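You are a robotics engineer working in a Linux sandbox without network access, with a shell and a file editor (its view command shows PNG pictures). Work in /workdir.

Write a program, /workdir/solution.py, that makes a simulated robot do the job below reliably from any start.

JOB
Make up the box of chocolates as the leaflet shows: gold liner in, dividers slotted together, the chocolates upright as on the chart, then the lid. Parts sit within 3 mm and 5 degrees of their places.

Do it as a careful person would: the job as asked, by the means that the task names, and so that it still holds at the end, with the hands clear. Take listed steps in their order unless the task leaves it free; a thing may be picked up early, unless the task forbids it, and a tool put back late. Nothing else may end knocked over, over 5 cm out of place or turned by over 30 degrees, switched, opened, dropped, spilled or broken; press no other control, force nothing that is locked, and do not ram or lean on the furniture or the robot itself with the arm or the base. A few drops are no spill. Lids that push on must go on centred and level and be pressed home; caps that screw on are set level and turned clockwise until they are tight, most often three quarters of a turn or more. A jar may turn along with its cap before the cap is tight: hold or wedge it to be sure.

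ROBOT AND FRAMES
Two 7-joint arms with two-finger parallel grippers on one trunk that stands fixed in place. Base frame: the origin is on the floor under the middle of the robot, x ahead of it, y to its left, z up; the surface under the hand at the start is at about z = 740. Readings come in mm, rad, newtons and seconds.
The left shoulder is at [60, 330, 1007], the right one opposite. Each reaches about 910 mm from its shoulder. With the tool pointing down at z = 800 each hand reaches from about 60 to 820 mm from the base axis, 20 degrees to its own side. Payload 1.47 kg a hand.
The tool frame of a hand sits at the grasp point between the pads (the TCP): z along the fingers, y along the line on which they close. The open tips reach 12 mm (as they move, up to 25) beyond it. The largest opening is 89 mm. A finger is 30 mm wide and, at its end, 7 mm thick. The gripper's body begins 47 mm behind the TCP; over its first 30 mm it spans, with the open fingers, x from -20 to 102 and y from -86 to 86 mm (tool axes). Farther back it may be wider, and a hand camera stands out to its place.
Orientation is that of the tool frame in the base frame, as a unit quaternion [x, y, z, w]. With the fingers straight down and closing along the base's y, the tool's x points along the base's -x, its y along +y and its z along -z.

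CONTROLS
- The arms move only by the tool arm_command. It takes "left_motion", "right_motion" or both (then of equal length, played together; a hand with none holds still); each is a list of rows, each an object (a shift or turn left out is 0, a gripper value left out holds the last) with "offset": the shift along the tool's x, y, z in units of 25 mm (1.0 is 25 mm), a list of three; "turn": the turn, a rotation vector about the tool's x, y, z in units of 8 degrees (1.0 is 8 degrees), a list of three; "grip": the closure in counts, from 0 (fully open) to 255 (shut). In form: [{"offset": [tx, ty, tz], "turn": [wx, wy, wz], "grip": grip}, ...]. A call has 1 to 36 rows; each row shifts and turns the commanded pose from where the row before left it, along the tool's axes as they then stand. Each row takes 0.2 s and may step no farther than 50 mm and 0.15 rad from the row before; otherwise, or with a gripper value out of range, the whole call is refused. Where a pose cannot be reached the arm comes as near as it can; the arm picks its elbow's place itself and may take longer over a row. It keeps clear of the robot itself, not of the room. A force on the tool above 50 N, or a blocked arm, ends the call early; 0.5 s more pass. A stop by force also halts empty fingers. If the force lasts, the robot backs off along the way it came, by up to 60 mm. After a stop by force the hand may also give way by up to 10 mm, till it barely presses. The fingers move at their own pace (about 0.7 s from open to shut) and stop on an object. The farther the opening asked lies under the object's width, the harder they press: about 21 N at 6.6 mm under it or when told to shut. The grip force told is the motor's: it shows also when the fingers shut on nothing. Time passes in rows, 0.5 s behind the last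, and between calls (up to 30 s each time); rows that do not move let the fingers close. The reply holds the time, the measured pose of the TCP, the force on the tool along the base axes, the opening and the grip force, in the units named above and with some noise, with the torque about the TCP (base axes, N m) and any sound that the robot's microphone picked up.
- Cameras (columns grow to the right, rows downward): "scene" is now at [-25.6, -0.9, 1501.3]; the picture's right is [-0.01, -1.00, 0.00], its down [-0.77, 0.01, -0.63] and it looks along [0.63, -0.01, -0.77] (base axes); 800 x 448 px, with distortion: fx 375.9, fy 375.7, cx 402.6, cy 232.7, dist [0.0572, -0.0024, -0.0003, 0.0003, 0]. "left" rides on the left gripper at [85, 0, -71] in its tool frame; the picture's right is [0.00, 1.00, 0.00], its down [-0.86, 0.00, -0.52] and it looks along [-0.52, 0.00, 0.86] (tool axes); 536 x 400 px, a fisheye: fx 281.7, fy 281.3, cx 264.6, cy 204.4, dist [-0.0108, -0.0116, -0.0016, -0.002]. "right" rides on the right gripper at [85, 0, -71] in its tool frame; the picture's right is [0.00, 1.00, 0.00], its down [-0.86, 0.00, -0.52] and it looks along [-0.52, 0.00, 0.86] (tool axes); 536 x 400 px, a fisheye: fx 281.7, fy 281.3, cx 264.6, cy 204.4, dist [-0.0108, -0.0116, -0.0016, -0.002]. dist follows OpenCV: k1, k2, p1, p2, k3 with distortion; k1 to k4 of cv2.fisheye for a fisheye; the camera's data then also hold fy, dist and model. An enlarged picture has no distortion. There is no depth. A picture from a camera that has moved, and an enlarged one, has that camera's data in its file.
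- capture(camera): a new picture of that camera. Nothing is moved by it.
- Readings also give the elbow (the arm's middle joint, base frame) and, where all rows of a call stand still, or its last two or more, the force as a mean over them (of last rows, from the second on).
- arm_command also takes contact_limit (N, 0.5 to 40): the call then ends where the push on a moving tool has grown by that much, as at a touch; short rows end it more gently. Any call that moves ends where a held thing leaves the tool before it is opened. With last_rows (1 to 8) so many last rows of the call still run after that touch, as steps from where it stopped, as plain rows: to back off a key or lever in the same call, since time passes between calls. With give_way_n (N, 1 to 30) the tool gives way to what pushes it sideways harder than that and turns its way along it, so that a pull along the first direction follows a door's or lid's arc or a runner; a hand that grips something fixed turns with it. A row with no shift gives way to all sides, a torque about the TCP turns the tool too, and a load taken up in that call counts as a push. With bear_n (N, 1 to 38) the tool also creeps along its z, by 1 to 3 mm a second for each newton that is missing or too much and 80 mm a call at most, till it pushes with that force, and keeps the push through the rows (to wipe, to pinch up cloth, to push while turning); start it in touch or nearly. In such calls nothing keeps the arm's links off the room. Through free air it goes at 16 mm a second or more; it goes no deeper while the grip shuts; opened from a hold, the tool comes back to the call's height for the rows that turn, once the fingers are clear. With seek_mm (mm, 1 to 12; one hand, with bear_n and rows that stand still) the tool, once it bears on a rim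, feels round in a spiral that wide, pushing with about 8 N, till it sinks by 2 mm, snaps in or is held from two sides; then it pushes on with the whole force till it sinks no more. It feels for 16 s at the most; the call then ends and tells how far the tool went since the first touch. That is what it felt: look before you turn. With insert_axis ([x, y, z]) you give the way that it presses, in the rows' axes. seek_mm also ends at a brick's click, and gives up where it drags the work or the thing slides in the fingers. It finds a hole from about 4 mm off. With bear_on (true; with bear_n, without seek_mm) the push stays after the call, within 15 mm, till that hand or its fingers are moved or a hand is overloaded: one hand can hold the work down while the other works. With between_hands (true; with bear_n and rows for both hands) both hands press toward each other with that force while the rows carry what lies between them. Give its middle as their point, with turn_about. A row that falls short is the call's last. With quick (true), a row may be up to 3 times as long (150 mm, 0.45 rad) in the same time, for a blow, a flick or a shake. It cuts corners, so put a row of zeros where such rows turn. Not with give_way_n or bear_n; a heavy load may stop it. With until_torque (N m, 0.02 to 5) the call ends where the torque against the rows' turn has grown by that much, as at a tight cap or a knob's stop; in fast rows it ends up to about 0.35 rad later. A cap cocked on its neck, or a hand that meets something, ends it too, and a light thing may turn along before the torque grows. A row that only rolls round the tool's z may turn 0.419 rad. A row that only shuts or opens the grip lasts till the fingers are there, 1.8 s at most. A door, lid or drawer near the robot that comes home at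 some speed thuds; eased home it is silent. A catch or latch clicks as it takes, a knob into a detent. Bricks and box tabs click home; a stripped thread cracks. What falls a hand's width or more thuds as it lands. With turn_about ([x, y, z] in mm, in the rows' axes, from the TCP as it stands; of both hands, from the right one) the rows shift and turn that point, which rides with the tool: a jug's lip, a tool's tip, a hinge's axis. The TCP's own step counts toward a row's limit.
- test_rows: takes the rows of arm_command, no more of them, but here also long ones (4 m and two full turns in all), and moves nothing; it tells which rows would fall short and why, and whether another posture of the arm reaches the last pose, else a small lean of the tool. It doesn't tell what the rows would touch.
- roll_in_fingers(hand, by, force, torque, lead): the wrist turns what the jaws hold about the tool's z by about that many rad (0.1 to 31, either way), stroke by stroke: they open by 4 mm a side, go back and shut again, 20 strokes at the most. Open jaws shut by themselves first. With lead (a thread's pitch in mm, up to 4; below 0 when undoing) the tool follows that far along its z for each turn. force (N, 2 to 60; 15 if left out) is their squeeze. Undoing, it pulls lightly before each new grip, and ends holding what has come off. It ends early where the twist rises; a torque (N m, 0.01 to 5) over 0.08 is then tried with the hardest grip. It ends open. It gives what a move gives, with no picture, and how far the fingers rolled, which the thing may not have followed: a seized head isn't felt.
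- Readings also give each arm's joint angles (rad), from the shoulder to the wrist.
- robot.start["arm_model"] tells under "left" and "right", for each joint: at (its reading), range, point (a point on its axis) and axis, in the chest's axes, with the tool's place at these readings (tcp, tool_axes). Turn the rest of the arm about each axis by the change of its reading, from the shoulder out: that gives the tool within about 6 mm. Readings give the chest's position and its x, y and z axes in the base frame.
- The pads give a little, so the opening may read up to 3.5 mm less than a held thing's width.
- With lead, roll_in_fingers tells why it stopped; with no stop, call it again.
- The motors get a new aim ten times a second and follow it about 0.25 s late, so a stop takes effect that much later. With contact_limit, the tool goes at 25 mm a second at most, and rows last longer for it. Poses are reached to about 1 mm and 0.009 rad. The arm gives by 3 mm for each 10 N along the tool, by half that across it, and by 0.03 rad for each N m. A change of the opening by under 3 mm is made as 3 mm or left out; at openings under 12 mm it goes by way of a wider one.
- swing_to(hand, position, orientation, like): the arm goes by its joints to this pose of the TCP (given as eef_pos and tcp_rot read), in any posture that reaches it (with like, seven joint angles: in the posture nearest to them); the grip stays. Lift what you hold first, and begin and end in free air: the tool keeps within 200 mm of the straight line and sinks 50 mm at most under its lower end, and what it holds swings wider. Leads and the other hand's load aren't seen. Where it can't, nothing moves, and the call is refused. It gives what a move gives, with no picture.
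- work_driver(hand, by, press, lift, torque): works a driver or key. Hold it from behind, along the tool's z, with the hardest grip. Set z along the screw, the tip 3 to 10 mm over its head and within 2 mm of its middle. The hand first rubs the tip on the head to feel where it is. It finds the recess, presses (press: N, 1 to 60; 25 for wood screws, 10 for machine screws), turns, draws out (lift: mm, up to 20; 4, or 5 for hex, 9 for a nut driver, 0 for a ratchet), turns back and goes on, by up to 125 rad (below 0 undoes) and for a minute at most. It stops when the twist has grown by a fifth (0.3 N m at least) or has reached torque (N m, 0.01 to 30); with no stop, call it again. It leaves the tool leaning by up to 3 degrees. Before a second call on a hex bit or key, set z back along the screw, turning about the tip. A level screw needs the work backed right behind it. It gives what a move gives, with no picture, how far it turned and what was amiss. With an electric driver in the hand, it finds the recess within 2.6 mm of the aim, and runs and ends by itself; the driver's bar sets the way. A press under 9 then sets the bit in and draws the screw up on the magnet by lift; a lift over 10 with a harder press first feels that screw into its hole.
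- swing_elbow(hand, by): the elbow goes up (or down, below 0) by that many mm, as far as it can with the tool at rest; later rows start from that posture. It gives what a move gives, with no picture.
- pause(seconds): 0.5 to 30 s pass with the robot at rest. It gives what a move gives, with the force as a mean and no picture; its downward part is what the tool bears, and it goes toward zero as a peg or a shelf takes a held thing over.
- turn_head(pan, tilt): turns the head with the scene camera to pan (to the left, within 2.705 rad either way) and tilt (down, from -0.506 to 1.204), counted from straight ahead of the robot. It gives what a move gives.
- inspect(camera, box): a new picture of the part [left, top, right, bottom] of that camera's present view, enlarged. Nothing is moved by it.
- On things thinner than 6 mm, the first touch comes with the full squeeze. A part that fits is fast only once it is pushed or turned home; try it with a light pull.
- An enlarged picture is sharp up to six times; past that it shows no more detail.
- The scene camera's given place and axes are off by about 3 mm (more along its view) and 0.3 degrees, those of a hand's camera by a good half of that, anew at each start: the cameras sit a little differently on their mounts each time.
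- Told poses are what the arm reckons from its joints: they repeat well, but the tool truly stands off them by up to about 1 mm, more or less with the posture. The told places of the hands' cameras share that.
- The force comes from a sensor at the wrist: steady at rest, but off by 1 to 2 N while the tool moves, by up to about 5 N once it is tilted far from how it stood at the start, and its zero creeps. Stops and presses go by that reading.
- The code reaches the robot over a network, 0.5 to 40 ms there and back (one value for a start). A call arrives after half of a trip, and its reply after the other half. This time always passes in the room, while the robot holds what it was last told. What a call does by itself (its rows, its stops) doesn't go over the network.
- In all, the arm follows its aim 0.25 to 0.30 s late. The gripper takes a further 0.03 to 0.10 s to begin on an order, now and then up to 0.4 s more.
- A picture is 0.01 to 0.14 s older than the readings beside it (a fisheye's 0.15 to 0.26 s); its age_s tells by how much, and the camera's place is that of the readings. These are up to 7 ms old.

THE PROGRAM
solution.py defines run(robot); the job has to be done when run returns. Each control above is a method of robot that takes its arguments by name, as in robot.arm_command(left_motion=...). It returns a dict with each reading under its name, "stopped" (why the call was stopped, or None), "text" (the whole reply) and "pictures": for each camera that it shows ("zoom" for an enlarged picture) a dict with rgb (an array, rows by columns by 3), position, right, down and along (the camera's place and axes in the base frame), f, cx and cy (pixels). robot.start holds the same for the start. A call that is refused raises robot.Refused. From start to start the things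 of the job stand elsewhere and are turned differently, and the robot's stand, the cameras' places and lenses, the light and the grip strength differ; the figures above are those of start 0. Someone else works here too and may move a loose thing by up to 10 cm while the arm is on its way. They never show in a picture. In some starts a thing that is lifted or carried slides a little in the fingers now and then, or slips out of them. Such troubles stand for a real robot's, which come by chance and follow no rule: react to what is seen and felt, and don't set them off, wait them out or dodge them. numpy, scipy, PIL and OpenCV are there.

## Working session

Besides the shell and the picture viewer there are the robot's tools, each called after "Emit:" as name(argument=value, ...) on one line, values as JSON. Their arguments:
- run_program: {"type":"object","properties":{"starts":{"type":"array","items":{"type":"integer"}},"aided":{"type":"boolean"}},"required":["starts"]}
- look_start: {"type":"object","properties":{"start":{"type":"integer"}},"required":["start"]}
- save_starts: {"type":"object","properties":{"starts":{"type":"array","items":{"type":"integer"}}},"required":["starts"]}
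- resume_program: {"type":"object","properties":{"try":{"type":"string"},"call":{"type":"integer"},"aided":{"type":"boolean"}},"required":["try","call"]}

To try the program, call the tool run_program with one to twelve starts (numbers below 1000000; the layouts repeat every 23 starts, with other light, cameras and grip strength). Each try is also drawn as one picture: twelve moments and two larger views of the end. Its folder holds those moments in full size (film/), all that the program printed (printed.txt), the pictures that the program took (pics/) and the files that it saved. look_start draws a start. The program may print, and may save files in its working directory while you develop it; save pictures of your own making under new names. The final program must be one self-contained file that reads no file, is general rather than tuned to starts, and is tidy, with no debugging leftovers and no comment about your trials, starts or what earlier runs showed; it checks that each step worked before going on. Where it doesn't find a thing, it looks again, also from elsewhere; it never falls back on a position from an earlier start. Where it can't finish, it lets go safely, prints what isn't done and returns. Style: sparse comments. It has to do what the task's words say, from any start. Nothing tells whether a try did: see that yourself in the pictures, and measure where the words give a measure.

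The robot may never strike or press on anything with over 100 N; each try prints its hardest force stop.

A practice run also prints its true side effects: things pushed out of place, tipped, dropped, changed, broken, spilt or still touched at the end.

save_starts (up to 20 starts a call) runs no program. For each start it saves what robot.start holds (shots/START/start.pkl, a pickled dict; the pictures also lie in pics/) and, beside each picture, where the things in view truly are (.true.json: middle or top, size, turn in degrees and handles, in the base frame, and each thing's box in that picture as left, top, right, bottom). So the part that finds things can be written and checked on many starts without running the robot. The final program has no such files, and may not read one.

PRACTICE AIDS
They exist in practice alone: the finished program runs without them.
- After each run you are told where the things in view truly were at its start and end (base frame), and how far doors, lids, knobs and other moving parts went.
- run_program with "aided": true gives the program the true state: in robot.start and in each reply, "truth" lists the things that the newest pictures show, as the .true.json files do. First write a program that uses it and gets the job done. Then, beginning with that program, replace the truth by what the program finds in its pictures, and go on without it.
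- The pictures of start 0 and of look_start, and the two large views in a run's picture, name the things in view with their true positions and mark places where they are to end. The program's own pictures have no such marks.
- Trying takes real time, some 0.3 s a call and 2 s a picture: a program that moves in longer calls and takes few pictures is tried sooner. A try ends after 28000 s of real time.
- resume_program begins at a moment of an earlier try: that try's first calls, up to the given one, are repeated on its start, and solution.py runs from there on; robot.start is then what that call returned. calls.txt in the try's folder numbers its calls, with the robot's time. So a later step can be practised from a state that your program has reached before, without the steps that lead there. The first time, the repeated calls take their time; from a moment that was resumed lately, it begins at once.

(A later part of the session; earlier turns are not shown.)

```bash
cd /workdir && cat src/c_arm.py src/d_grasp.py
```

```text
# ---------------------------------------------------------------- arms

def tool_down(p, yaw):
    """Fingers straight down, with the tool's x (the camera's side) along that heading."""
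    return pose(p, (yaw + np.pi) * Z) @ DOWN


def row(shift=(0, 0, 0), turn=(0, 0, 0)):
    return {'offset': (np.asarray(shift) / 25).tolist(), 'turn': (np.degrees(turn) / 8).tolist()}


class Arm:
    def __init__(self, robot, side):
        start = robot.start
        self.robot, self.side, self.sign = robot, side, 1 if side == 'left' else -1
        self.shoulder = (np.array(start['chest position'])
                         + np.array(start['arm_model'][side]['point'][0]) @ np.array(start['chest axes']))
        self.camera = start['pictures'][side]
        self.read(start)
        self.mount = inv(self.tool) @ camera_pose(self.camera)
        self.home = self.join(np.array([300, 520 * self.sign, 1000, 0, 0, 0, 0]))
        self.load, self.hold, self.width = None, np.eye(4), 0.0

    def read(self, reply):
        self.tool = pose(reply[self.side + '_eef_pos'], Rotation.from_quat(reply[self.side + '_tcp_rot']).as_matrix())
        self.opening = reply[self.side + '_gripper_width']
        self.squeeze = reply[self.side + '_finger_force']
        self.force = np.array(reply[self.side + '_contact_force'])
        self.wrist = self.sign * reply[self.side + '_joint angles'][6]

    def bulk(self):
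        """Points all over the hand and its load, in the tool's frame."""
        load = [apply(self.hold, skin(self.load.shape.blocks, 7.0))] if self.load else []
        return np.vstack([hand_points(round(self.opening))] + load)

    def outward(self, p):
        return np.arctan2(p[1] - self.shoulder[1], p[0] - self.shoulder[0])

    def stretch(self, T):
        """Distance from shoulder to wrist that a tool pose needs; the arm is straight at 649 mm."""
        d = T[:3, 3] - 247 * T[:3, 2] - self.shoulder
        along = d @ T[:3, 2]
        return np.hypot(along, np.linalg.norm(d - along * T[:3, 2]) - 76)

    def split(self, T):
        """Place, lean and twist of a tool pose. The twist is 0 with the camera outward and can't pass +-pi."""
        lean = unit(np.cross(-Z, T[:3, 2])) * angle(-Z, T[:3, 2])
        twist = yaw_of(pose(turn=-lean) @ T) - self.outward(T[:3, 3])
        return np.concatenate([T[:3, 3], lean, [(twist + np.pi) % (2 * np.pi) - np.pi]])

    def join(self, v):
        return turned(tool_down(v[:3], self.outward(v) + v[6]), v[3:6], v[:3])

    def reaches(self, T):
        return 260 < self.stretch(T) < 636 and abs(self.split(T)[6]) < 2.8

    def path(self, start, goal, twist, step):
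        """Poses from start to goal, a row apart, that keep the wrist within its range."""
        a, b = self.split(start), self.split(goal)
        a[6] += 2 * np.pi * round((twist - a[6]) / (2 * np.pi))
        distance, turn = gap(start, goal)
        spin = rotvec(inv(start) @ goal)

        def at(share):
            T = self.join(a + (b - a) * share)
            return pose(T[:3, 3], (start @ pose(turn=spin * share))[:3, :3]) if turn < 0.5 and distance < 150 else T

        shares = np.linspace(0, 1, 21)
        poses = [at(share) for share in shares]
        rows = np.cumsum([0] + [max(np.divide(gap(A, B), (step, 0.125))) + 1e-6 for A, B in zip(poses, poses[1:])])
        return [at(share) for share in np.interp(np.linspace(0, rows[-1], int(rows[-1]) + 2)[1:], rows, shares)]

    def rows(self, goals, step):
        poses, twist = [self.tool], self.wrist
        for goal in goals:
            if max(np.divide(gap(poses[-1], goal), (0.1, 0.001))) > 1:
                poses += self.path(poses[-1], goal, twist, step) + [goal]
                twist = self.split(goal)[6]
        changes = [inv(A) @ B for A, B in zip(poses, poses[1:])]
        return [row(change[:3, 3], rotvec(change)) for change in changes]

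    def play(self, rows, **limits):
        """Runs the rows; returns why they were stopped, if they were."""
        for i in range(0, len(rows), 36):
            reply = self.robot.arm_command(**{self.side + '_motion': rows[i:i + 36]}, **limits)
            self.read(reply)
            if self.load:
                self.load.pose = self.tool @ self.hold
                if abs(self.opening - self.width) > min(2.0, 0.6 * self.width):
                    raise Trouble(f'the {self.load.name} slipped in the fingers')
            if reply['stopped']:
                return reply['stopped']
        return None

    def go(self, *goals, **limits):
        stopped = self.play(self.rows(goals, 30.0 if self.load else 42.0) + [row()], **limits)
        if stopped:
            raise Trouble(f'the {self.side} arm was stopped: {stopped}')

    def trim(self, goal, near=0.6, level=0.007, tries=12):
        """Makes up a small error. A move ends up to half a step (1 mm, half a degree) off along each
        axis, by chance; so the axes that are still off are moved aside and back till they come right."""
        limits = np.broadcast_to(near, 3).tolist() + np.broadcast_to(level, 3).tolist()
        for count in range(tries):
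            miss = np.concatenate([goal[:3, 3] - self.tool[:3, 3], rotvec(goal @ inv(self.tool))])
            off = abs(miss) > limits
            if not off.any():
                return True
            aside = off * np.array([1.7, 1.7, 1.7, 0.014, 0.014, 0.014]) * (abs(miss) < 2 * np.array([1, 1, 1, 0.009, 0.009, 0.009]))
            steps = np.array([aside, off * miss * (0.5 if count else 1) - aside]).reshape(2, 2, 3) @ self.tool[:3, :3]
            if self.play([row(*steps[0]), row(), row(*steps[1]), row()]):
                break
        return False

    def feel(self, way, far, force=2.5, step=2.0):
        """Moves along way till it touches; returns whether it did."""
        count = max(1, int(np.ceil(far / step)))
        return self.play([row(way @ self.tool[:3, :3] * far / count)] * count, contact_limit=force) is not None

    def grip(self, opening):
        self.play([{'grip': int(np.clip(round((89.3 - opening) / 0.352), 0, 255))}, row()])

    def calibrate(self):
        """Finds how the camera really sits, from the outline of the finger tips."""
        shifts = []
        for opening in (89, 30):
            self.grip(opening)
            shape = finger_tips(self.opening)
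            views = self.look(apply(self.tool, corners(shape.lo + [-4, -4, 18], shape.hi + 4)))
            for view in views:
                view.tool = None
            seen, quality = fit(views, shape, self.tool, [1.8, 1.8, 1.8, 3e-4, 3e-4, 3e-4])
            if quality > 0.7:
                shifts.append((self.tool[:3, 3] - seen[:3, 3]) @ self.tool[:3, :3])
        if shifts:
            self.mount = shifted(self.mount, np.mean(shifts, 0))

    def look(self, points):
        """Enlarged pictures of these points from where the hand is."""
        uv = lens(self.camera, apply(inv(self.tool @ self.mount), points))
        centre = np.array([self.camera['cx'], self.camera['cy']])
        first, last = np.maximum(centre - [235, 190], 0), np.minimum(centre + [235, 175], self.camera['rgb'].shape[1::-1])
        lo = np.clip(uv.min(0), first, last - 20)
        hi = np.clip(uv.max(0), lo + 20, last)
        us, vs = [np.linspace(a, b, int((b - a) / 300) + 2).astype(int).tolist() for a, b in zip(lo, hi)]
        views = []
        for left, right in zip(us, us[1:]):
            for top, bottom in zip(vs, vs[1:]):
                picture = self.robot.inspect(camera=self.side, box=[left, top, right, bottom])['pictures']['zoom']
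                views.append(View(picture, self.tool @ self.mount, self.tool, self.opening))
        return views


# ---------------------------------------------------------------- ways to take hold

class Grasp:
    """A tool pose, how wide to open for it, the width to be felt there and the opening to ask for."""

    def __init__(self, tool, opening, width, asked, cost):
        self.tool, self.opening, self.width, self.asked, self.cost = tool, opening, width, asked, cost
        self.arm = self.turn = None


def pinch(point, along, pitch, width, low, aside=None):
    """The tool pose that grips at point with its pads along a level direction, its fingers pitched toward that
    direction and the lowest corner of their tips `low` mm under the point."""
    aside = np.clip(20 * pitch, -8, 8) if aside is None else aside
    depth = (low - 15 * abs(np.sin(pitch)) + aside * np.sin(pitch)) / np.cos(pitch)
    upright = pose(point, np.stack([along, np.cross(along, Z), -Z], 1))
    return upright @ pose(turn=pitch * Y) @ pose([aside, 0, depth - tip_reach(width)])


def wall_grasps(tray):
    width = 2.8 if tray.shape is BOX else 1.8
    a, b, top = tray.shape.hi - [width / 2, width / 2, 0]
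    spots = [((x, s * b, top), X) for s in (-1, 1) for x in (0, -30, 30, -60, 60)]
    spots += [((s * a, y, top), Y) for s in (-1, 1) for y in (0, -43, 43)]
    for point, along in spots:
        lever = 0.03 * abs(point @ along) + 0.02 * abs(point @ (X + Y - along))
        for pitch in (0, 0.15, 0.3, 0.45, 0.6):
            for side in (-1, 1):
                tool = tray.pose @ pinch(point, side * along, pitch, width, 7.5 + 2 * pitch)
                yield Grasp(tool, 14, width, 0, lever + 3 * pitch)


def edge_grasps(divider):
    for side in (-1, 1):
        for pitch in (0, 0.15, 0.3):
            yield Grasp(divider.pose @ pinch(18 * Z, side * X, pitch, 2, 7.5), 13, 2.0, 0, 10 * pitch)


def bow_grasps(lid):
    for along, opening, width, asked, cost in ((X, 34, 17.7, 10, 0.0), (Y, 80, 57.0, 53, 1.0)):
        for pitch in (0, 0.1, 0.2, 0.3, 0.4, 0.5, 0.6):
            for side in (-1, 1):
                tool = lid.pose @ pinch(31 * Z, side * along, pitch, width, 7.5, 12 * pitch)
                yield Grasp(tool, opening, width, asked, cost + 3 * pitch)


def sweet_grasps(sweet, level):
    """Straight down and high on the cup, for the box; else any way that brings it nearer and more upright."""
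    axis = sweet.pose[:3, 2]
    rim = sweet.place + 1.3 * axis
    low = rim[2] - sweet.place[2] + 8.0
    if sweet.tilt < 0.8:
        for yaw in np.arange(24) * np.pi / 12:
            crooked = 3 * abs(np.cross(heading(yaw), Z) @ axis)
            if level:
                yield Grasp(pinch(rim, heading(yaw), 0, 26, 3.5), 40, 26.5, 23.5, -10)
            for pitch in np.arange(0, 1.15, 0.14):
                grasp = Grasp(pinch(rim, heading(yaw), pitch, 26, low), 42, 26.5, 23, crooked + 2 * pitch)
                grasp.turn = 0.0
                yield grasp
        return
    pitches = np.arange(-0.5, 1.15, 0.2)
    for yaw in np.arange(0, 2 * np.pi, np.pi / (12 if sweet.tilt > 2.8 else 1)) + np.arctan2(axis[1], axis[0]):
        lean = np.arctan2(axis @ heading(yaw), axis[2])
        for first in pitches:
            for last in pitches:
                left = abs((lean - last + first + np.pi) % (2 * np.pi) - np.pi)
                aside = np.clip(10 * first, -4, 7)
                grasp = Grasp(pinch(rim, heading(yaw), first, 26, low, aside), 42, 26.5, 22,
                              4 * max(left, 0.15) + 0.5 * (abs(first) + abs(last)))
                grasp.turn = last - first
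                yield grasp
```

```bash
cd /workdir && cat src/e_place.py
```

```text
# ---------------------------------------------------------------- finding, fetching and carrying things

def lifted(T, level):
    return shifted(T, max(level - T[2, 3], 0) * Z)


def room(heights, points):
    return (points[:, 2] - heights[cells(points)]).min()


class Workplace:
    """Keeps track of what lies where, and moves the arms among it."""

    def __init__(self, robot):
        self.robot = robot
        self.arms = [Arm(robot, side) for side in HANDS]
        self.box, self.liner = Thing(BOX, None, 'box'), Thing(LINER, None, 'liner')
        self.lid, self.rack = Thing(LID, None, 'lid'), Thing(RACK, None, 'rack')
        self.dividers = [Thing(shape, None, name + ' divider') for shape, name in 2 * [(LONG, 'long')] + 3 * [(SHORT, 'short')]]
        self.sweets, self.packed = [], {}
        self.head, self.head_fix = None, np.eye(4)
        self.survey, self.board, self.fixed = None, None, np.full(MAP.shape[:2], TABLE + 100)

    @property
    def things(self):
        parts = [self.box, self.liner, self.lid, self.rack] + self.dividers + self.sweets
        return [thing for thing in dict.fromkeys(parts + list(self.packed)) if thing.pose is not None]

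    @property
    def base(self):
        """The part that the next one goes into."""
        return self.liner if self.liner in self.packed else self.box

    def move_base(self, T):
        change = T @ inv(self.base.pose)
        for thing in [self.box, *self.packed]:
            thing.pose = change @ thing.pose

    def heights(self, margin, without=()):
        held = [arm.load for arm in self.arms]
        tops = [thing.top() for thing in self.things if thing not in held and thing not in without]
        return ndimage.maximum_filter(np.maximum.reduce([self.fixed] + tops), 2 * round(margin / CELL) + 1)

    def travel(self, arm, goal, clear=12.0):
        """Up as far as is needed, across and down; the other arm makes way."""
        for other in self.arms:
            if other is not arm and gap(goal, arm.home)[0] > 1:
                self.park(other)
        heights, points = self.heights(12), arm.bulk()
        level = min(arm.tool[2, 3], goal[2, 3])
        while True:
            start, end = lifted(arm.tool, level), lifted(goal, level)
            lack = clear - min(room(heights, apply(T, points)) for T in [start] + arm.path(start, end, arm.wrist, 12))
            if lack <= 0 or level > 1080:
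                return arm.go(start, end, goal)
            level += lack + 1

    def park(self, arm):
        if gap(arm.tool, arm.home)[0] > 10:
            self.travel(arm, arm.home, 30.0)

    def behold(self, arm, points, far, yaw=None):
        """Pictures of these points from about that far beyond the TCP."""
        middle, heights = (points.min(0) + points.max(0)) / 2, self.heights(12)
        yaw = arm.outward(middle) if yaw is None else yaw
        ways = [(pitch, turn) for pitch in np.arange(0, 1.1, 0.15) for turn in np.arange(-np.pi, np.pi, np.pi / 8)]
        for pitch, turn in sorted(ways, key=lambda way: 4 * way[0] + abs(way[1])):
            T = tool_down(middle, yaw + turn) @ pose(turn=pitch * Y) @ pose([-28, 0, -far])
            if arm.reaches(T) and room(heights, apply(T, arm.bulk())) > 12:
                self.travel(arm, T)
                return arm.look(points)
        raise Trouble('there is no place to look from')

    def head_look(self, points):
        uv = lens(self.head, apply(inv(self.head_fix @ camera_pose(self.head)), points))
        last = np.array(self.head['rgb'].shape[1::-1]) - 1
        box = np.concatenate([np.clip(uv.min(0), 0, last - 10), np.clip(uv.max(0), 10, last)])
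        picture = self.robot.inspect(camera='scene', box=box.astype(int).tolist())['pictures']['zoom']
        return View(picture, self.head_fix @ camera_pose(picture))

    def overview(self):
        for arm in self.arms:
            self.park(arm)
        return [self.head_look(corners((x0, y0, TABLE), (x1, y1, TABLE + 30)))
                for x0, x1 in ((270, 640), (600, 1040)) for y0, y1 in ((170, 590), (-190, 230), (-550, -130))]

    def begin(self):
        """Brings the three cameras into agreement, by the fingers and by two corners of the board."""
        for arm in self.arms:
            arm.calibrate()
        self.robot.turn_head(pan=0.03, tilt=0.9)
        self.head = self.robot.capture(camera='scene')['pictures']['scene']
        views = self.overview()
        rough = Survey(views).find_board()
        board = pose([*rough[:2, 3], TABLE], yaw_of(rough) * Z)
        close = [view for arm in self.arms for view in self.behold(
            arm, apply(board, corners((-200, 300 * arm.sign, 0), (-40, 460 * arm.sign, 8))), 170)]
        exact, quality = fit(close, BOARD, board, [5, 5, 0.3, 0.001, 0.001, 0.008])
        self.board = exact if quality > 0.5 else board
        self.head_fix = self.board @ inv(rough)
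        for view in views:
            view.move(self.head_fix)
        self.look_round(views)

    def look_round(self, views=None):
        """Finds all the parts anew."""
        survey = self.survey = Survey(views or self.overview())
        survey.furnish(self.board)
        T = survey.find(LID if self.lid in self.packed else self.base.shape)
        if T is not None and self.packed:
            seen = self.lid if self.lid in self.packed else self.liner
            T = min((T, T @ HALF_TURN), key=lambda T: gap(T, seen.pose)[1])
            self.move_base(T @ inv(seen.pose) @ self.base.pose)
        elif T is not None:
            self.box.pose = T
        for thing in (self.liner, self.lid):
            if thing not in self.packed:
                thing.pose = survey.find(thing.shape)
        if self.rack.pose is None:
            self.rack.pose = survey.find_rack()
            for divider, slot in zip(self.dividers, (2, 3, -1, 0, 1)):
                divider.pose = None if self.rack.pose is None else self.rack.pose @ pose(30 * slot * Y)
        self.sweets = []
        self.sweets = survey.find_chocolates(self.things)
        self.fixed = survey.clutter(self.things)

    def covers(self, thing):
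        """The things near one that may hide some of it."""
        held = [arm.load for arm in self.arms]
        return [(other.shape, other.pose, 2.0 if other in held else 0.3) for other in self.things
                if other is not thing and np.linalg.norm(other.place - thing.place) < 170]

    def is_level(self, thing):
        """Whether the ground under a thing is even."""
        ground = self.survey.ground[cells(apply(thing.pose, skin([(thing.shape.lo - 3, thing.shape.hi + 3)], 5.0)))]
        return np.ptp(ground) < 1

    def locate(self, thing, views, unsure):
        """Fits a loose thing to a hand's pictures, starting within about `unsure` mm of it."""
        level = self.is_level(thing)
        if thing.shape is SWEET:
            found = fit_chocolate(views, thing.place, [unsure, unsure, 0.7 if level else 2.5])
            if found.quality < 2.7:
                raise Trouble('a chocolate is not where it was')
            if level and found.tilt < 0.5:
                found.place[2] = self.survey.ground[cells(found.place)] + HEIGHT / 2
                found = fit_chocolate(views, found.place, [1, 1, 0.05], Z, 0.01)
            thing.pose, thing.kind = found.pose, found.kind
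            return
        if thing in self.dividers:
            spread = [unsure, unsure, 0.8, 0.02, 0.003, 0.006 * unsure]
        else:
            spread = [unsure, unsure] + ([1.0, 0.003, 0.003] if level else [1.5, 0.02, 0.02]) + [0.01 * unsure]
        T, quality = fit(views, thing.shape, thing.pose, spread, self.covers(thing))
        if quality < 0.55:
            raise Trouble(f'the {thing.name} is not where it was')
        thing.pose = T

    def choose(self, thing, arms=None):
        """The best grasp that an arm reaches with room to spare."""
        if thing.shape is SWEET:
            grasps = sweet_grasps(thing, self.is_level(thing) and thing.tilt < 0.1)
        else:
            grasps = {BOX: wall_grasps, LINER: wall_grasps, LID: bow_grasps}.get(thing.shape, edge_grasps)(thing)
        options = []
        for grasp in grasps:
            for arm in arms or self.arms:
                stretch = max(arm.stretch(grasp.tool), arm.stretch(shifted(grasp.tool, 45 * Z)))
                if stretch < 632 and arm.reaches(grasp.tool):
                    cost = grasp.cost + 0.3 * abs(arm.split(grasp.tool)[6]) + stretch / 400 + max(stretch - 610, 0) / 40
                    options.append((cost - 0.4 * (gap(arm.tool, grasp.tool)[0] < 200), len(options), arm, grasp))
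        tight, wide = self.heights(2, [thing]), self.heights(8, [thing])
        best = (np.inf, None, None)
        for cost, _, arm, grasp in sorted(options):
            if cost > best[0]:
                break
            points = apply(grasp.tool, hand_points(grasp.opening))
            cost += 1.5 * (room(wide, points) < 0.5)
            if cost < best[0] and room(tight, points) > 0.5:
                best = (cost, arm, grasp)
        if best[1] is None:
            raise Trouble(f'no hand can take the {thing.name}')
        best[2].arm = best[1]
        return best[2]

    def pick(self, thing):
        """Looks at a thing, takes it and lifts it; returns the grasp."""
        grasp, views, unsure = self.choose(thing), [], 3.0
        if thing.shape is not SWEET:
            views = self.behold(grasp.arm, thing.outline(14), 70 if thing in self.dividers else 120, yaw_of(grasp.tool))
            self.locate(thing, views, unsure)
            grasp, unsure = self.choose(thing, [grasp.arm]), 1.0
        for _ in range(4):
            arm, above = grasp.arm, shifted(grasp.tool, 45 * Z)
            arm.grip(grasp.opening)
            self.travel(arm, above)
            latest = arm.look(thing.outline(16 if thing.shape is SWEET else 6))
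            self.locate(thing, latest, unsure)
            if views:
                self.locate(thing, views + latest, 1.0)
            grasp, views, unsure = self.choose(thing), latest, 1.5
            distance, turn = gap(shifted(grasp.tool, 45 * Z), above)
            if grasp.arm is arm and distance < 8 and turn < 0.3:
                break
        arm = grasp.arm
        arm.grip(grasp.opening)
        self.travel(arm, shifted(grasp.tool, 25 * Z), 0.0)
        arm.trim(shifted(grasp.tool, 25 * Z), 0.7)
        if arm.feel(-Z, arm.tool[2, 3] - grasp.tool[2, 3], 5.0) and arm.tool[2, 3] - grasp.tool[2, 3] > 2.5:
            raise Trouble(f'the fingers met something at the {thing.name}')
        arm.grip(grasp.asked)
        if arm.opening < max(0.5 * grasp.width, grasp.asked + 1) or arm.opening > 1.1 * grasp.width + 1.5:
            raise Trouble(f'the {thing.name} is not in the fingers')
        miss = inv(arm.tool) @ grasp.tool
        arm.hold = pose(miss[:3, 3] * [1, 0, 1], rotvec(miss) * Y) @ inv(grasp.tool) @ thing.pose
        arm.load, arm.width = thing, arm.opening
        arm.go(shifted(arm.tool, 20 * Z))
        return grasp

    def let_go(self, arm):
        thing, arm.load = arm.load, None
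        arm.grip(max(arm.opening + 7, 13))
        arm.go(shifted(arm.tool, 40 * Z))
        return thing

    def see_load(self, arm, views):
        """Finds how the load sits in the fingers; it may have slid."""
        thing = arm.load
        if thing.shape is SWEET:
            found = fit_chocolate(views, thing.place, [2, 2, 1.2], thing.pose[:3, 2], 0.06)
            T, quality = found.pose, found.quality / 4
        else:
            spread = [1.5, 0.15, 0.5, 0.002, 0.004, 0.002] if thing in self.dividers else [1.5, 0.4, 1.0, 0.04, 0.02, 0.008]
            T, quality = fit(views, thing.shape, thing.pose, spread, self.covers(thing), arm.tool @ pose(20 * Z))
        if quality < 0.45:
            raise Trouble(f"the {thing.name} doesn't show in the fingers")
        thing.pose, arm.hold = T, inv(arm.tool) @ T

    def see_base(self, views, unsure=1.0):
        base = self.base
        tilt = [min(unsure, 1.0), 0.002, 0.002] if self.is_level(self.box) else [1.0, 0.01, 0.01]
        T, quality = fit(views, base.shape, base.pose, [unsure, unsure, *tilt, 0.01 * unsure], self.covers(base))
        if quality < 0.55:
            raise Trouble('the box is not where it was')
        self.move_base(T)

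    def free_spots(self, size, without):
        """Points of the map with even, empty ground that far round them (x, y)."""
        heights, window = self.heights(0, [without]), (np.array(size) // CELL * 2 + 1).astype(int)
        even = ndimage.maximum_filter(heights, window) - ndimage.minimum_filter(self.survey.ground, window) < 0.5
        spots = np.dstack([MAP[..., :2], self.survey.ground])[::3, ::3][even[::3, ::3]]
        return spots, np.max([np.linalg.norm((spots - arm.shoulder)[:, :2], axis=1) for arm in self.arms], 0)
```

```bash
cd /workdir && cat src/f_job.py dev/hook.py
```

```text
# ---------------------------------------------------------------- the job

CHART_ROWS = (('raspberry', 'white', 'green tea', 'dark'),
              ('gold foil', 'strawberry', 'strawberry', 'gold foil'),
              ('dark', 'green tea', 'white', 'raspberry'))
PITCH, BOX_FLOOR, LINER_FLOOR = 42.0, 3.6, 2.1
CELLS = [(kind, np.array([(column - 1.5) * PITCH, (1 - line) * PITCH, LINER_FLOOR + HEIGHT / 2]))
         for line, kinds in enumerate(CHART_ROWS) for column, kind in enumerate(kinds)]
DIVIDER_SEATS = ([pose([0, y, LINER_FLOOR]) for y in (-PITCH / 2, PITCH / 2)]
                 + [pose([x, 0, LINER_FLOOR], np.pi / 2 * Z) for x in (0, -PITCH, PITCH)])


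class Job(Workplace):
    def easier(self, arm, T):
        """Of a pose for the load and the same half turned, the one that suits the arm."""
        def effort(T):
            tool = T @ inv(arm.hold)
            return 100 * (not arm.reaches(tool)) + abs(arm.split(tool)[6]) + arm.stretch(tool) / 200
        return min((T, T @ HALF_TURN), key=effort)

    def station_box(self):
        """Sets the box on even ground that both arms reach."""
        spots, far = self.free_spots((68 + 22, 89 + 22), self.box)
        if not len(spots):
            return
        spot = spots[np.argmin(far + 2 * np.maximum(450 - spots[:, 0], 0))]
        arm = self.pick(self.box).arm
        goal = self.easier(arm, pose(spot, np.pi / 2 * Z))
        arm.go(shifted(arm.tool, 15 * Z))
        self.see_load(arm, arm.look(self.box.outline(10)))
        self.travel(arm, shifted(goal, 12 * Z) @ inv(arm.hold), 20.0)
        arm.feel(-Z, 16)
        self.let_go(arm)
        self.box.pose = pose([*self.box.place[:2], spot[2]], yaw_of(self.box.pose) * Z)

    def sight_base(self):
        """The pose of the base as the head's camera sees it."""
        base = self.base
        hands = [(gripper(arm.opening), arm.tool, 6.0) for arm in self.arms]
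        view = self.head_look(self.box.outline(22))
        return fit([view], base.shape, base.pose, [2, 2, 0.05, 1e-3, 1e-3, 0.015], self.covers(base) + hands)

    def measure_base(self, arm):
        self.see_base(self.behold(arm, self.box.outline(12), 110), 2.5)

    def lower(self, arm, seat, hover, check, near, level):
        """Brings the load over its seat on the base and feels its way down; tries again where it stands on a rim."""
        thing = arm.load
        seat = inv(self.base.pose) @ self.easier(arm, self.base.pose @ seat)

        def goal(rise):
            return self.base.pose @ pose(rise * Z) @ seat @ inv(arm.hold)

        for _ in range(5):
            self.travel(arm, goal(hover + (36 if thing in self.dividers else 8)))
            check(1.3)
            arm.go(goal(hover))
            check(0.3)
            arm.trim(goal(hover), near, level, 25)
            arm.feel(-self.base.pose[:3, 2], hover + 6, 2.0, 1.2)
            self.note('lowered', (inv(self.base.pose @ seat) @ thing.pose))
            if apply(inv(self.base.pose @ seat), thing.place)[2] < 2.0:
                return seat
            arm.go(shifted(arm.tool, (goal(hover + 8) - arm.tool)[2, 3] * Z))
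        raise Trouble(f"the {thing.name} doesn't go home")

    def fit_cover(self, thing, seat, hover):
        """Liner and lid hide the base from the hand: it is measured first, then watched from the head."""
        arm = self.choose(thing).arm
        self.measure_base(arm)
        self.park(arm)
        measured, (sighted, _) = self.base.pose, self.sight_base()
        arm = self.pick(thing).arm

        def check(unsure):
            self.see_load(arm, arm.look(thing.outline(8)))
            T, quality = self.sight_base()
            self.note('base now', inv(sighted) @ T, quality)
            if quality < 0.5:
                raise Trouble('the box is not where it was')
            if gap(T, sighted)[0] > 0.8 or gap(T, sighted)[1] > 0.01:
                self.move_base(T @ inv(sighted) @ measured)

        self.lower(arm, seat, hover, check, [0.3, 0.3, 1.0], [0.007, 0.007, 0.003])
        return arm

    def fit_liner(self):
        arm = self.fit_cover(self.liner, pose(BOX_FLOOR * Z), 14.0)
        self.let_go(arm)
        self.packed[self.liner] = None
        self.liner.pose = self.easier(arm, self.box.pose @ pose(BOX_FLOOR * Z))

    def fit_divider(self, divider, seat):
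        arm = self.pick(divider).arm

        def check(unsure):
            views = arm.look(self.liner.outline(6))
            self.see_base(views, unsure)
            self.see_load(arm, views)

        across = abs((self.base.pose @ seat)[:3, 1])
        near, level = (0.45 - 0.3 * across, 0.0015) if divider.shape is LONG else (0.3 + 0.2 * across, 0.005)
        seat = self.lower(arm, seat, 21.5, check, [*near[:2], 1.0], [0.007, 0.007, level])
        self.let_go(arm)
        self.packed[divider] = None
        divider.pose = self.base.pose @ seat

    def free_cells(self, kind, arm):
        taken = list(self.packed.values())
        return [i for i, (wanted, place) in enumerate(CELLS) if wanted == kind and i not in taken
                and arm.stretch(tool_down(apply(self.liner.pose, place + 45 * Z), 0)) < 632]

    def pack_chocolate(self, sweet):
        grasp = self.pick(sweet)
        arm = grasp.arm
        free = self.free_cells(sweet.kind, arm)
        if grasp.turn is not None or not free:
            return self.set_aside(arm, grasp.turn or 0.0)
        index = min(free, key=lambda i: np.linalg.norm(apply(self.liner.pose, CELLS[i][1]) - sweet.place))
        place = apply(self.liner.pose, CELLS[index][1])
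        yaw = arm.outward(place) + np.clip(arm.split(arm.tool)[6], -1.6, 1.6)

        def goal(rise):
            T = tool_down([0, 0, 0], yaw)
            T[:2, 3] = (apply(self.liner.pose, CELLS[index][1]) - apply(T @ arm.hold, [0, 0, 0]))[:2]
            T[2, 3] = apply(self.liner.pose, CELLS[index][1] * [1, 1, 0] + LINER.hi[2] * Z)[2] + tip_reach(arm.opening) + rise
            return T

        self.travel(arm, goal(24))
        self.see_base(arm.look(self.liner.outline(6)), 1.0)
        self.see_load(arm, arm.look(sweet.outline(14)))
        arm.go(goal(14))
        arm.trim(goal(14), [0.4, 0.4, 1.0], 0.009)
        if arm.feel(-Z, arm.tool[2, 3] - goal(1.2)[2, 3], 2.5) and arm.tool[2, 3] > goal(3.5)[2, 3]:
            raise Trouble('the chocolate met something in the box')
        self.note('release', inv(self.liner.pose @ pose(CELLS[index][1])) @ sweet.pose)
        self.let_go(arm)
        self.sweets.remove(sweet)
        self.packed[sweet] = index
        sweet.pose = self.liner.pose @ pose(CELLS[index][1])
        found = fit_chocolate(arm.look(sweet.outline(16)), sweet.place, [2.5, 2.5, 0.05], Z, 0.01)
        self.note('landed', inv(sweet.pose) @ found.pose, found.kind, found.quality)

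    def set_aside(self, arm, turn):
        """Puts a chocolate down on even ground that both arms reach, turned by so much about the fingers' axis."""
        sweet = arm.load
        spots, far = self.free_spots((34, 34), sweet)
        cost = np.linalg.norm(spots - sweet.place, axis=1) + 20 * np.maximum(far - 660, 0)
        pitch = np.arctan2(arm.tool[2, 0], -arm.tool[2, 2]) + turn
        heights, wide = self.heights(2), self.heights(10)
        for spot in spots[np.argsort(cost)[:2000:8]]:
            for twist in (0, 0.8, -0.8, 1.6, -1.6):
                T = tool_down(spot, arm.outward(spot) + twist) @ pose(turn=pitch * Y)
                T = shifted(T, (spot - apply(T @ arm.hold, [0, 0, 0])) * [1, 1, 0])
                T = shifted(T, (1.5 - room(heights, apply(T, arm.bulk()))) * Z)
                low = apply(T @ arm.hold, [0, 0, 0])[2] - spot[2] < 21
                if low and arm.reaches(T) and room(wide, apply(T, arm.bulk())) > 0.5:
                    self.travel(arm, shifted(T, 14 * Z))
                    arm.feel(-Z, 14)
                    self.let_go(arm)
                    axis = sweet.pose[:3, 2] if sweet.tilt > 0.8 else Z
                    sweet.pose = Chocolate([*sweet.place[:2], spot[2] + HEIGHT / 2], axis).pose
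                    return
        raise Trouble('there is no room to set a chocolate down')

    def fit_lid(self):
        arm = self.fit_cover(self.lid, inv(self.liner.pose) @ self.box.pose @ pose(BOX.hi[2] * Z), 17.0)
        self.let_go(arm)
        self.packed[self.lid] = None

    def note(self, *a):
        pass

    def work(self):
        self.begin()
        self.station_box()
        self.fit_liner()
        for divider, seat in zip(self.dividers, DIVIDER_SEATS):
            self.fit_divider(divider, seat)
        while self.sweets:
            self.pack_chocolate(min(self.sweets, key=lambda sweet: np.linalg.norm(sweet.place - self.box.place)))
        self.fit_lid()
        for arm in self.arms:
            self.park(arm)


def run(robot):
    Job(robot).work()


# ======== dev hooks
import sys, pickle, time, json, glob, os, traceback
np.set_printoptions(precision=2, suppress=True, linewidth=220)
NOW = {'t': 0, 'n': 0, 'fits': []}
_read = Arm.read
def _r(self, reply):
    _read(self, reply); self.reply = reply; NOW['t'] = reply['time_s']
    if reply.get('stopped'): log('   stop', self.side, reply['stopped'][:110], self.tool[:3, 3], 'F', self.force, 'w', self.opening)
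Arm.read = _r
def log(*a):
    print('%5.0f' % NOW['t'], *[show(x) if isinstance(x, np.ndarray) and x.shape == (4, 4) else round(float(x), 2) if isinstance(x, (float, np.floating)) else x for x in a])
def keep(name, obj):
    pickle.dump(obj, open(name + '.pkl', 'wb'))
def vdump(v):
    return dict(rgb=v.rgb.astype(np.uint8), f=v.f, centre=v.centre, T=v.T, tool=v.tool, opening=v.opening)
def show(T):
    return '%s %s' % (np.round(T[:3, 3], 2), np.round(np.degrees(rotvec(T)), 2))
def sname(shape):
    return next((k for k, v in globals().items() if v is shape), None)
def truth():
    layout = int(os.getcwd().split('start')[-1].split('_')[0].split('/')[0]) % 23
    seen = {}
    for f in glob.glob(f'/workdir/shots/{layout}/pics/*.true.json'):
        for t in json.load(open(f))['things']: seen[(t['name'], tuple(t['centre']))] = t
    return [seen[k] for k in sorted(seen)]
_fit, _fitc = fit, fit_chocolate
def dump(**k):
    NOW['n'] += 1
    os.makedirs('fits', exist_ok=True)
    for v in k['views']:
        v['rgb'] = cv2.imencode('.jpg', v['rgb'], [cv2.IMWRITE_JPEG_QUALITY, 97, cv2.IMWRITE_JPEG_SAMPLING_FACTOR, cv2.IMWRITE_JPEG_SAMPLING_FACTOR_444])[1]
    keep('fits/%d' % NOW['n'], k)
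    return '#%d' % NOW['n']
def fit(views, shape, T, spread, others=(), pivot=None):
    r = _fit(views, shape, T, spread, others, pivot)
    who = sys._getframe(1).f_code.co_name
    if sname(shape) and who not in ('find', 'find_board'):
        n = dump(views=[vdump(v) for v in views], shape=sname(shape), T=T, spread=spread, pivot=pivot, others=[(sname(s) or s.blocks, p, m) for s, p, m in others], result=r)
        log('   fit', n, who, sname(shape), inv(T) @ r[0] if pivot is None else inv(pivot) @ r[0] @ inv(T) @ pivot, 'q', r[1])
    return r
def fit_chocolate(views, centre, spread, axis=None, lean=0.2, count=700):
    r = _fitc(views, centre, spread, axis, lean, count)
    who = sys._getframe(1).f_code.co_name
    if who != 'find_chocolates':
        n = dump(views=[vdump(v) for v in views], shape='SWEET', T=np.array(centre), spread=spread, axis=axis, lean=lean, result=(r.pose, r.quality))
        log('   fit', n, who, r.kind, r.place, r.place - centre, 'tilt %.0f' % np.degrees(r.tilt), 'q', r.quality)
    return r
Job.note = lambda self, *a: log(' ', *a)
def wrap(cls, name, after=None):
    f = getattr(cls, name)
    def g(self, *a, **k):
        if after is None: log(name, *[x.name for x in a if isinstance(x, Thing)], *[x.place for x in a if isinstance(x, Thing) and x.pose is not None])
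        r = f(self, *a, **k)
        if after: after(self, r, *a)
        return r
    setattr(cls, name, g)
for _n in ('station_box', 'fit_liner', 'fit_divider', 'pack_chocolate', 'set_aside', 'fit_lid'): wrap(Job, _n)
wrap(Job, 'look_round', lambda s, r, *a: log('look_round', len(s.sweets), 'box', s.box.pose, 'board', s.board))
wrap(Job, 'pick', lambda s, g, *a: log('  picked', g.arm.side, 'w', g.arm.opening, 'N', g.arm.squeeze, 'split', g.arm.split(g.tool)[3:], 'stretch %.0f' % g.arm.stretch(g.tool), 'turn', g.turn))
_trim = Arm.trim
def trim(self, goal, *a, **k):
    t = NOW['t']; r = _trim(self, goal, *a, **k)
    if NOW['t'] - t > 5 or not r: log('   trim', r, '%.0fs' % (NOW['t'] - t), goal[:3, 3] - self.tool[:3, 3], 1000 * rotvec(goal @ inv(self.tool)))
    return r
Arm.trim = trim
_look = Arm.look
def look(self, points):
    before = self.tool; r = _look(self, points)
    if NOW.get('v'): log('      look', inv(before) @ r[0].tool, inv(before) @ r[-1].tool, len(r))
    return r
Arm.look = look
_run = run
def run(robot):
    sys.stdout = open('log.txt', 'w', buffering=1)
    t0 = time.time()
    try:
        _run(robot)
    except Exception:
        traceback.print_exc(file=sys.stdout)
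    log('end, real %.0f s' % (time.time() - t0))
```

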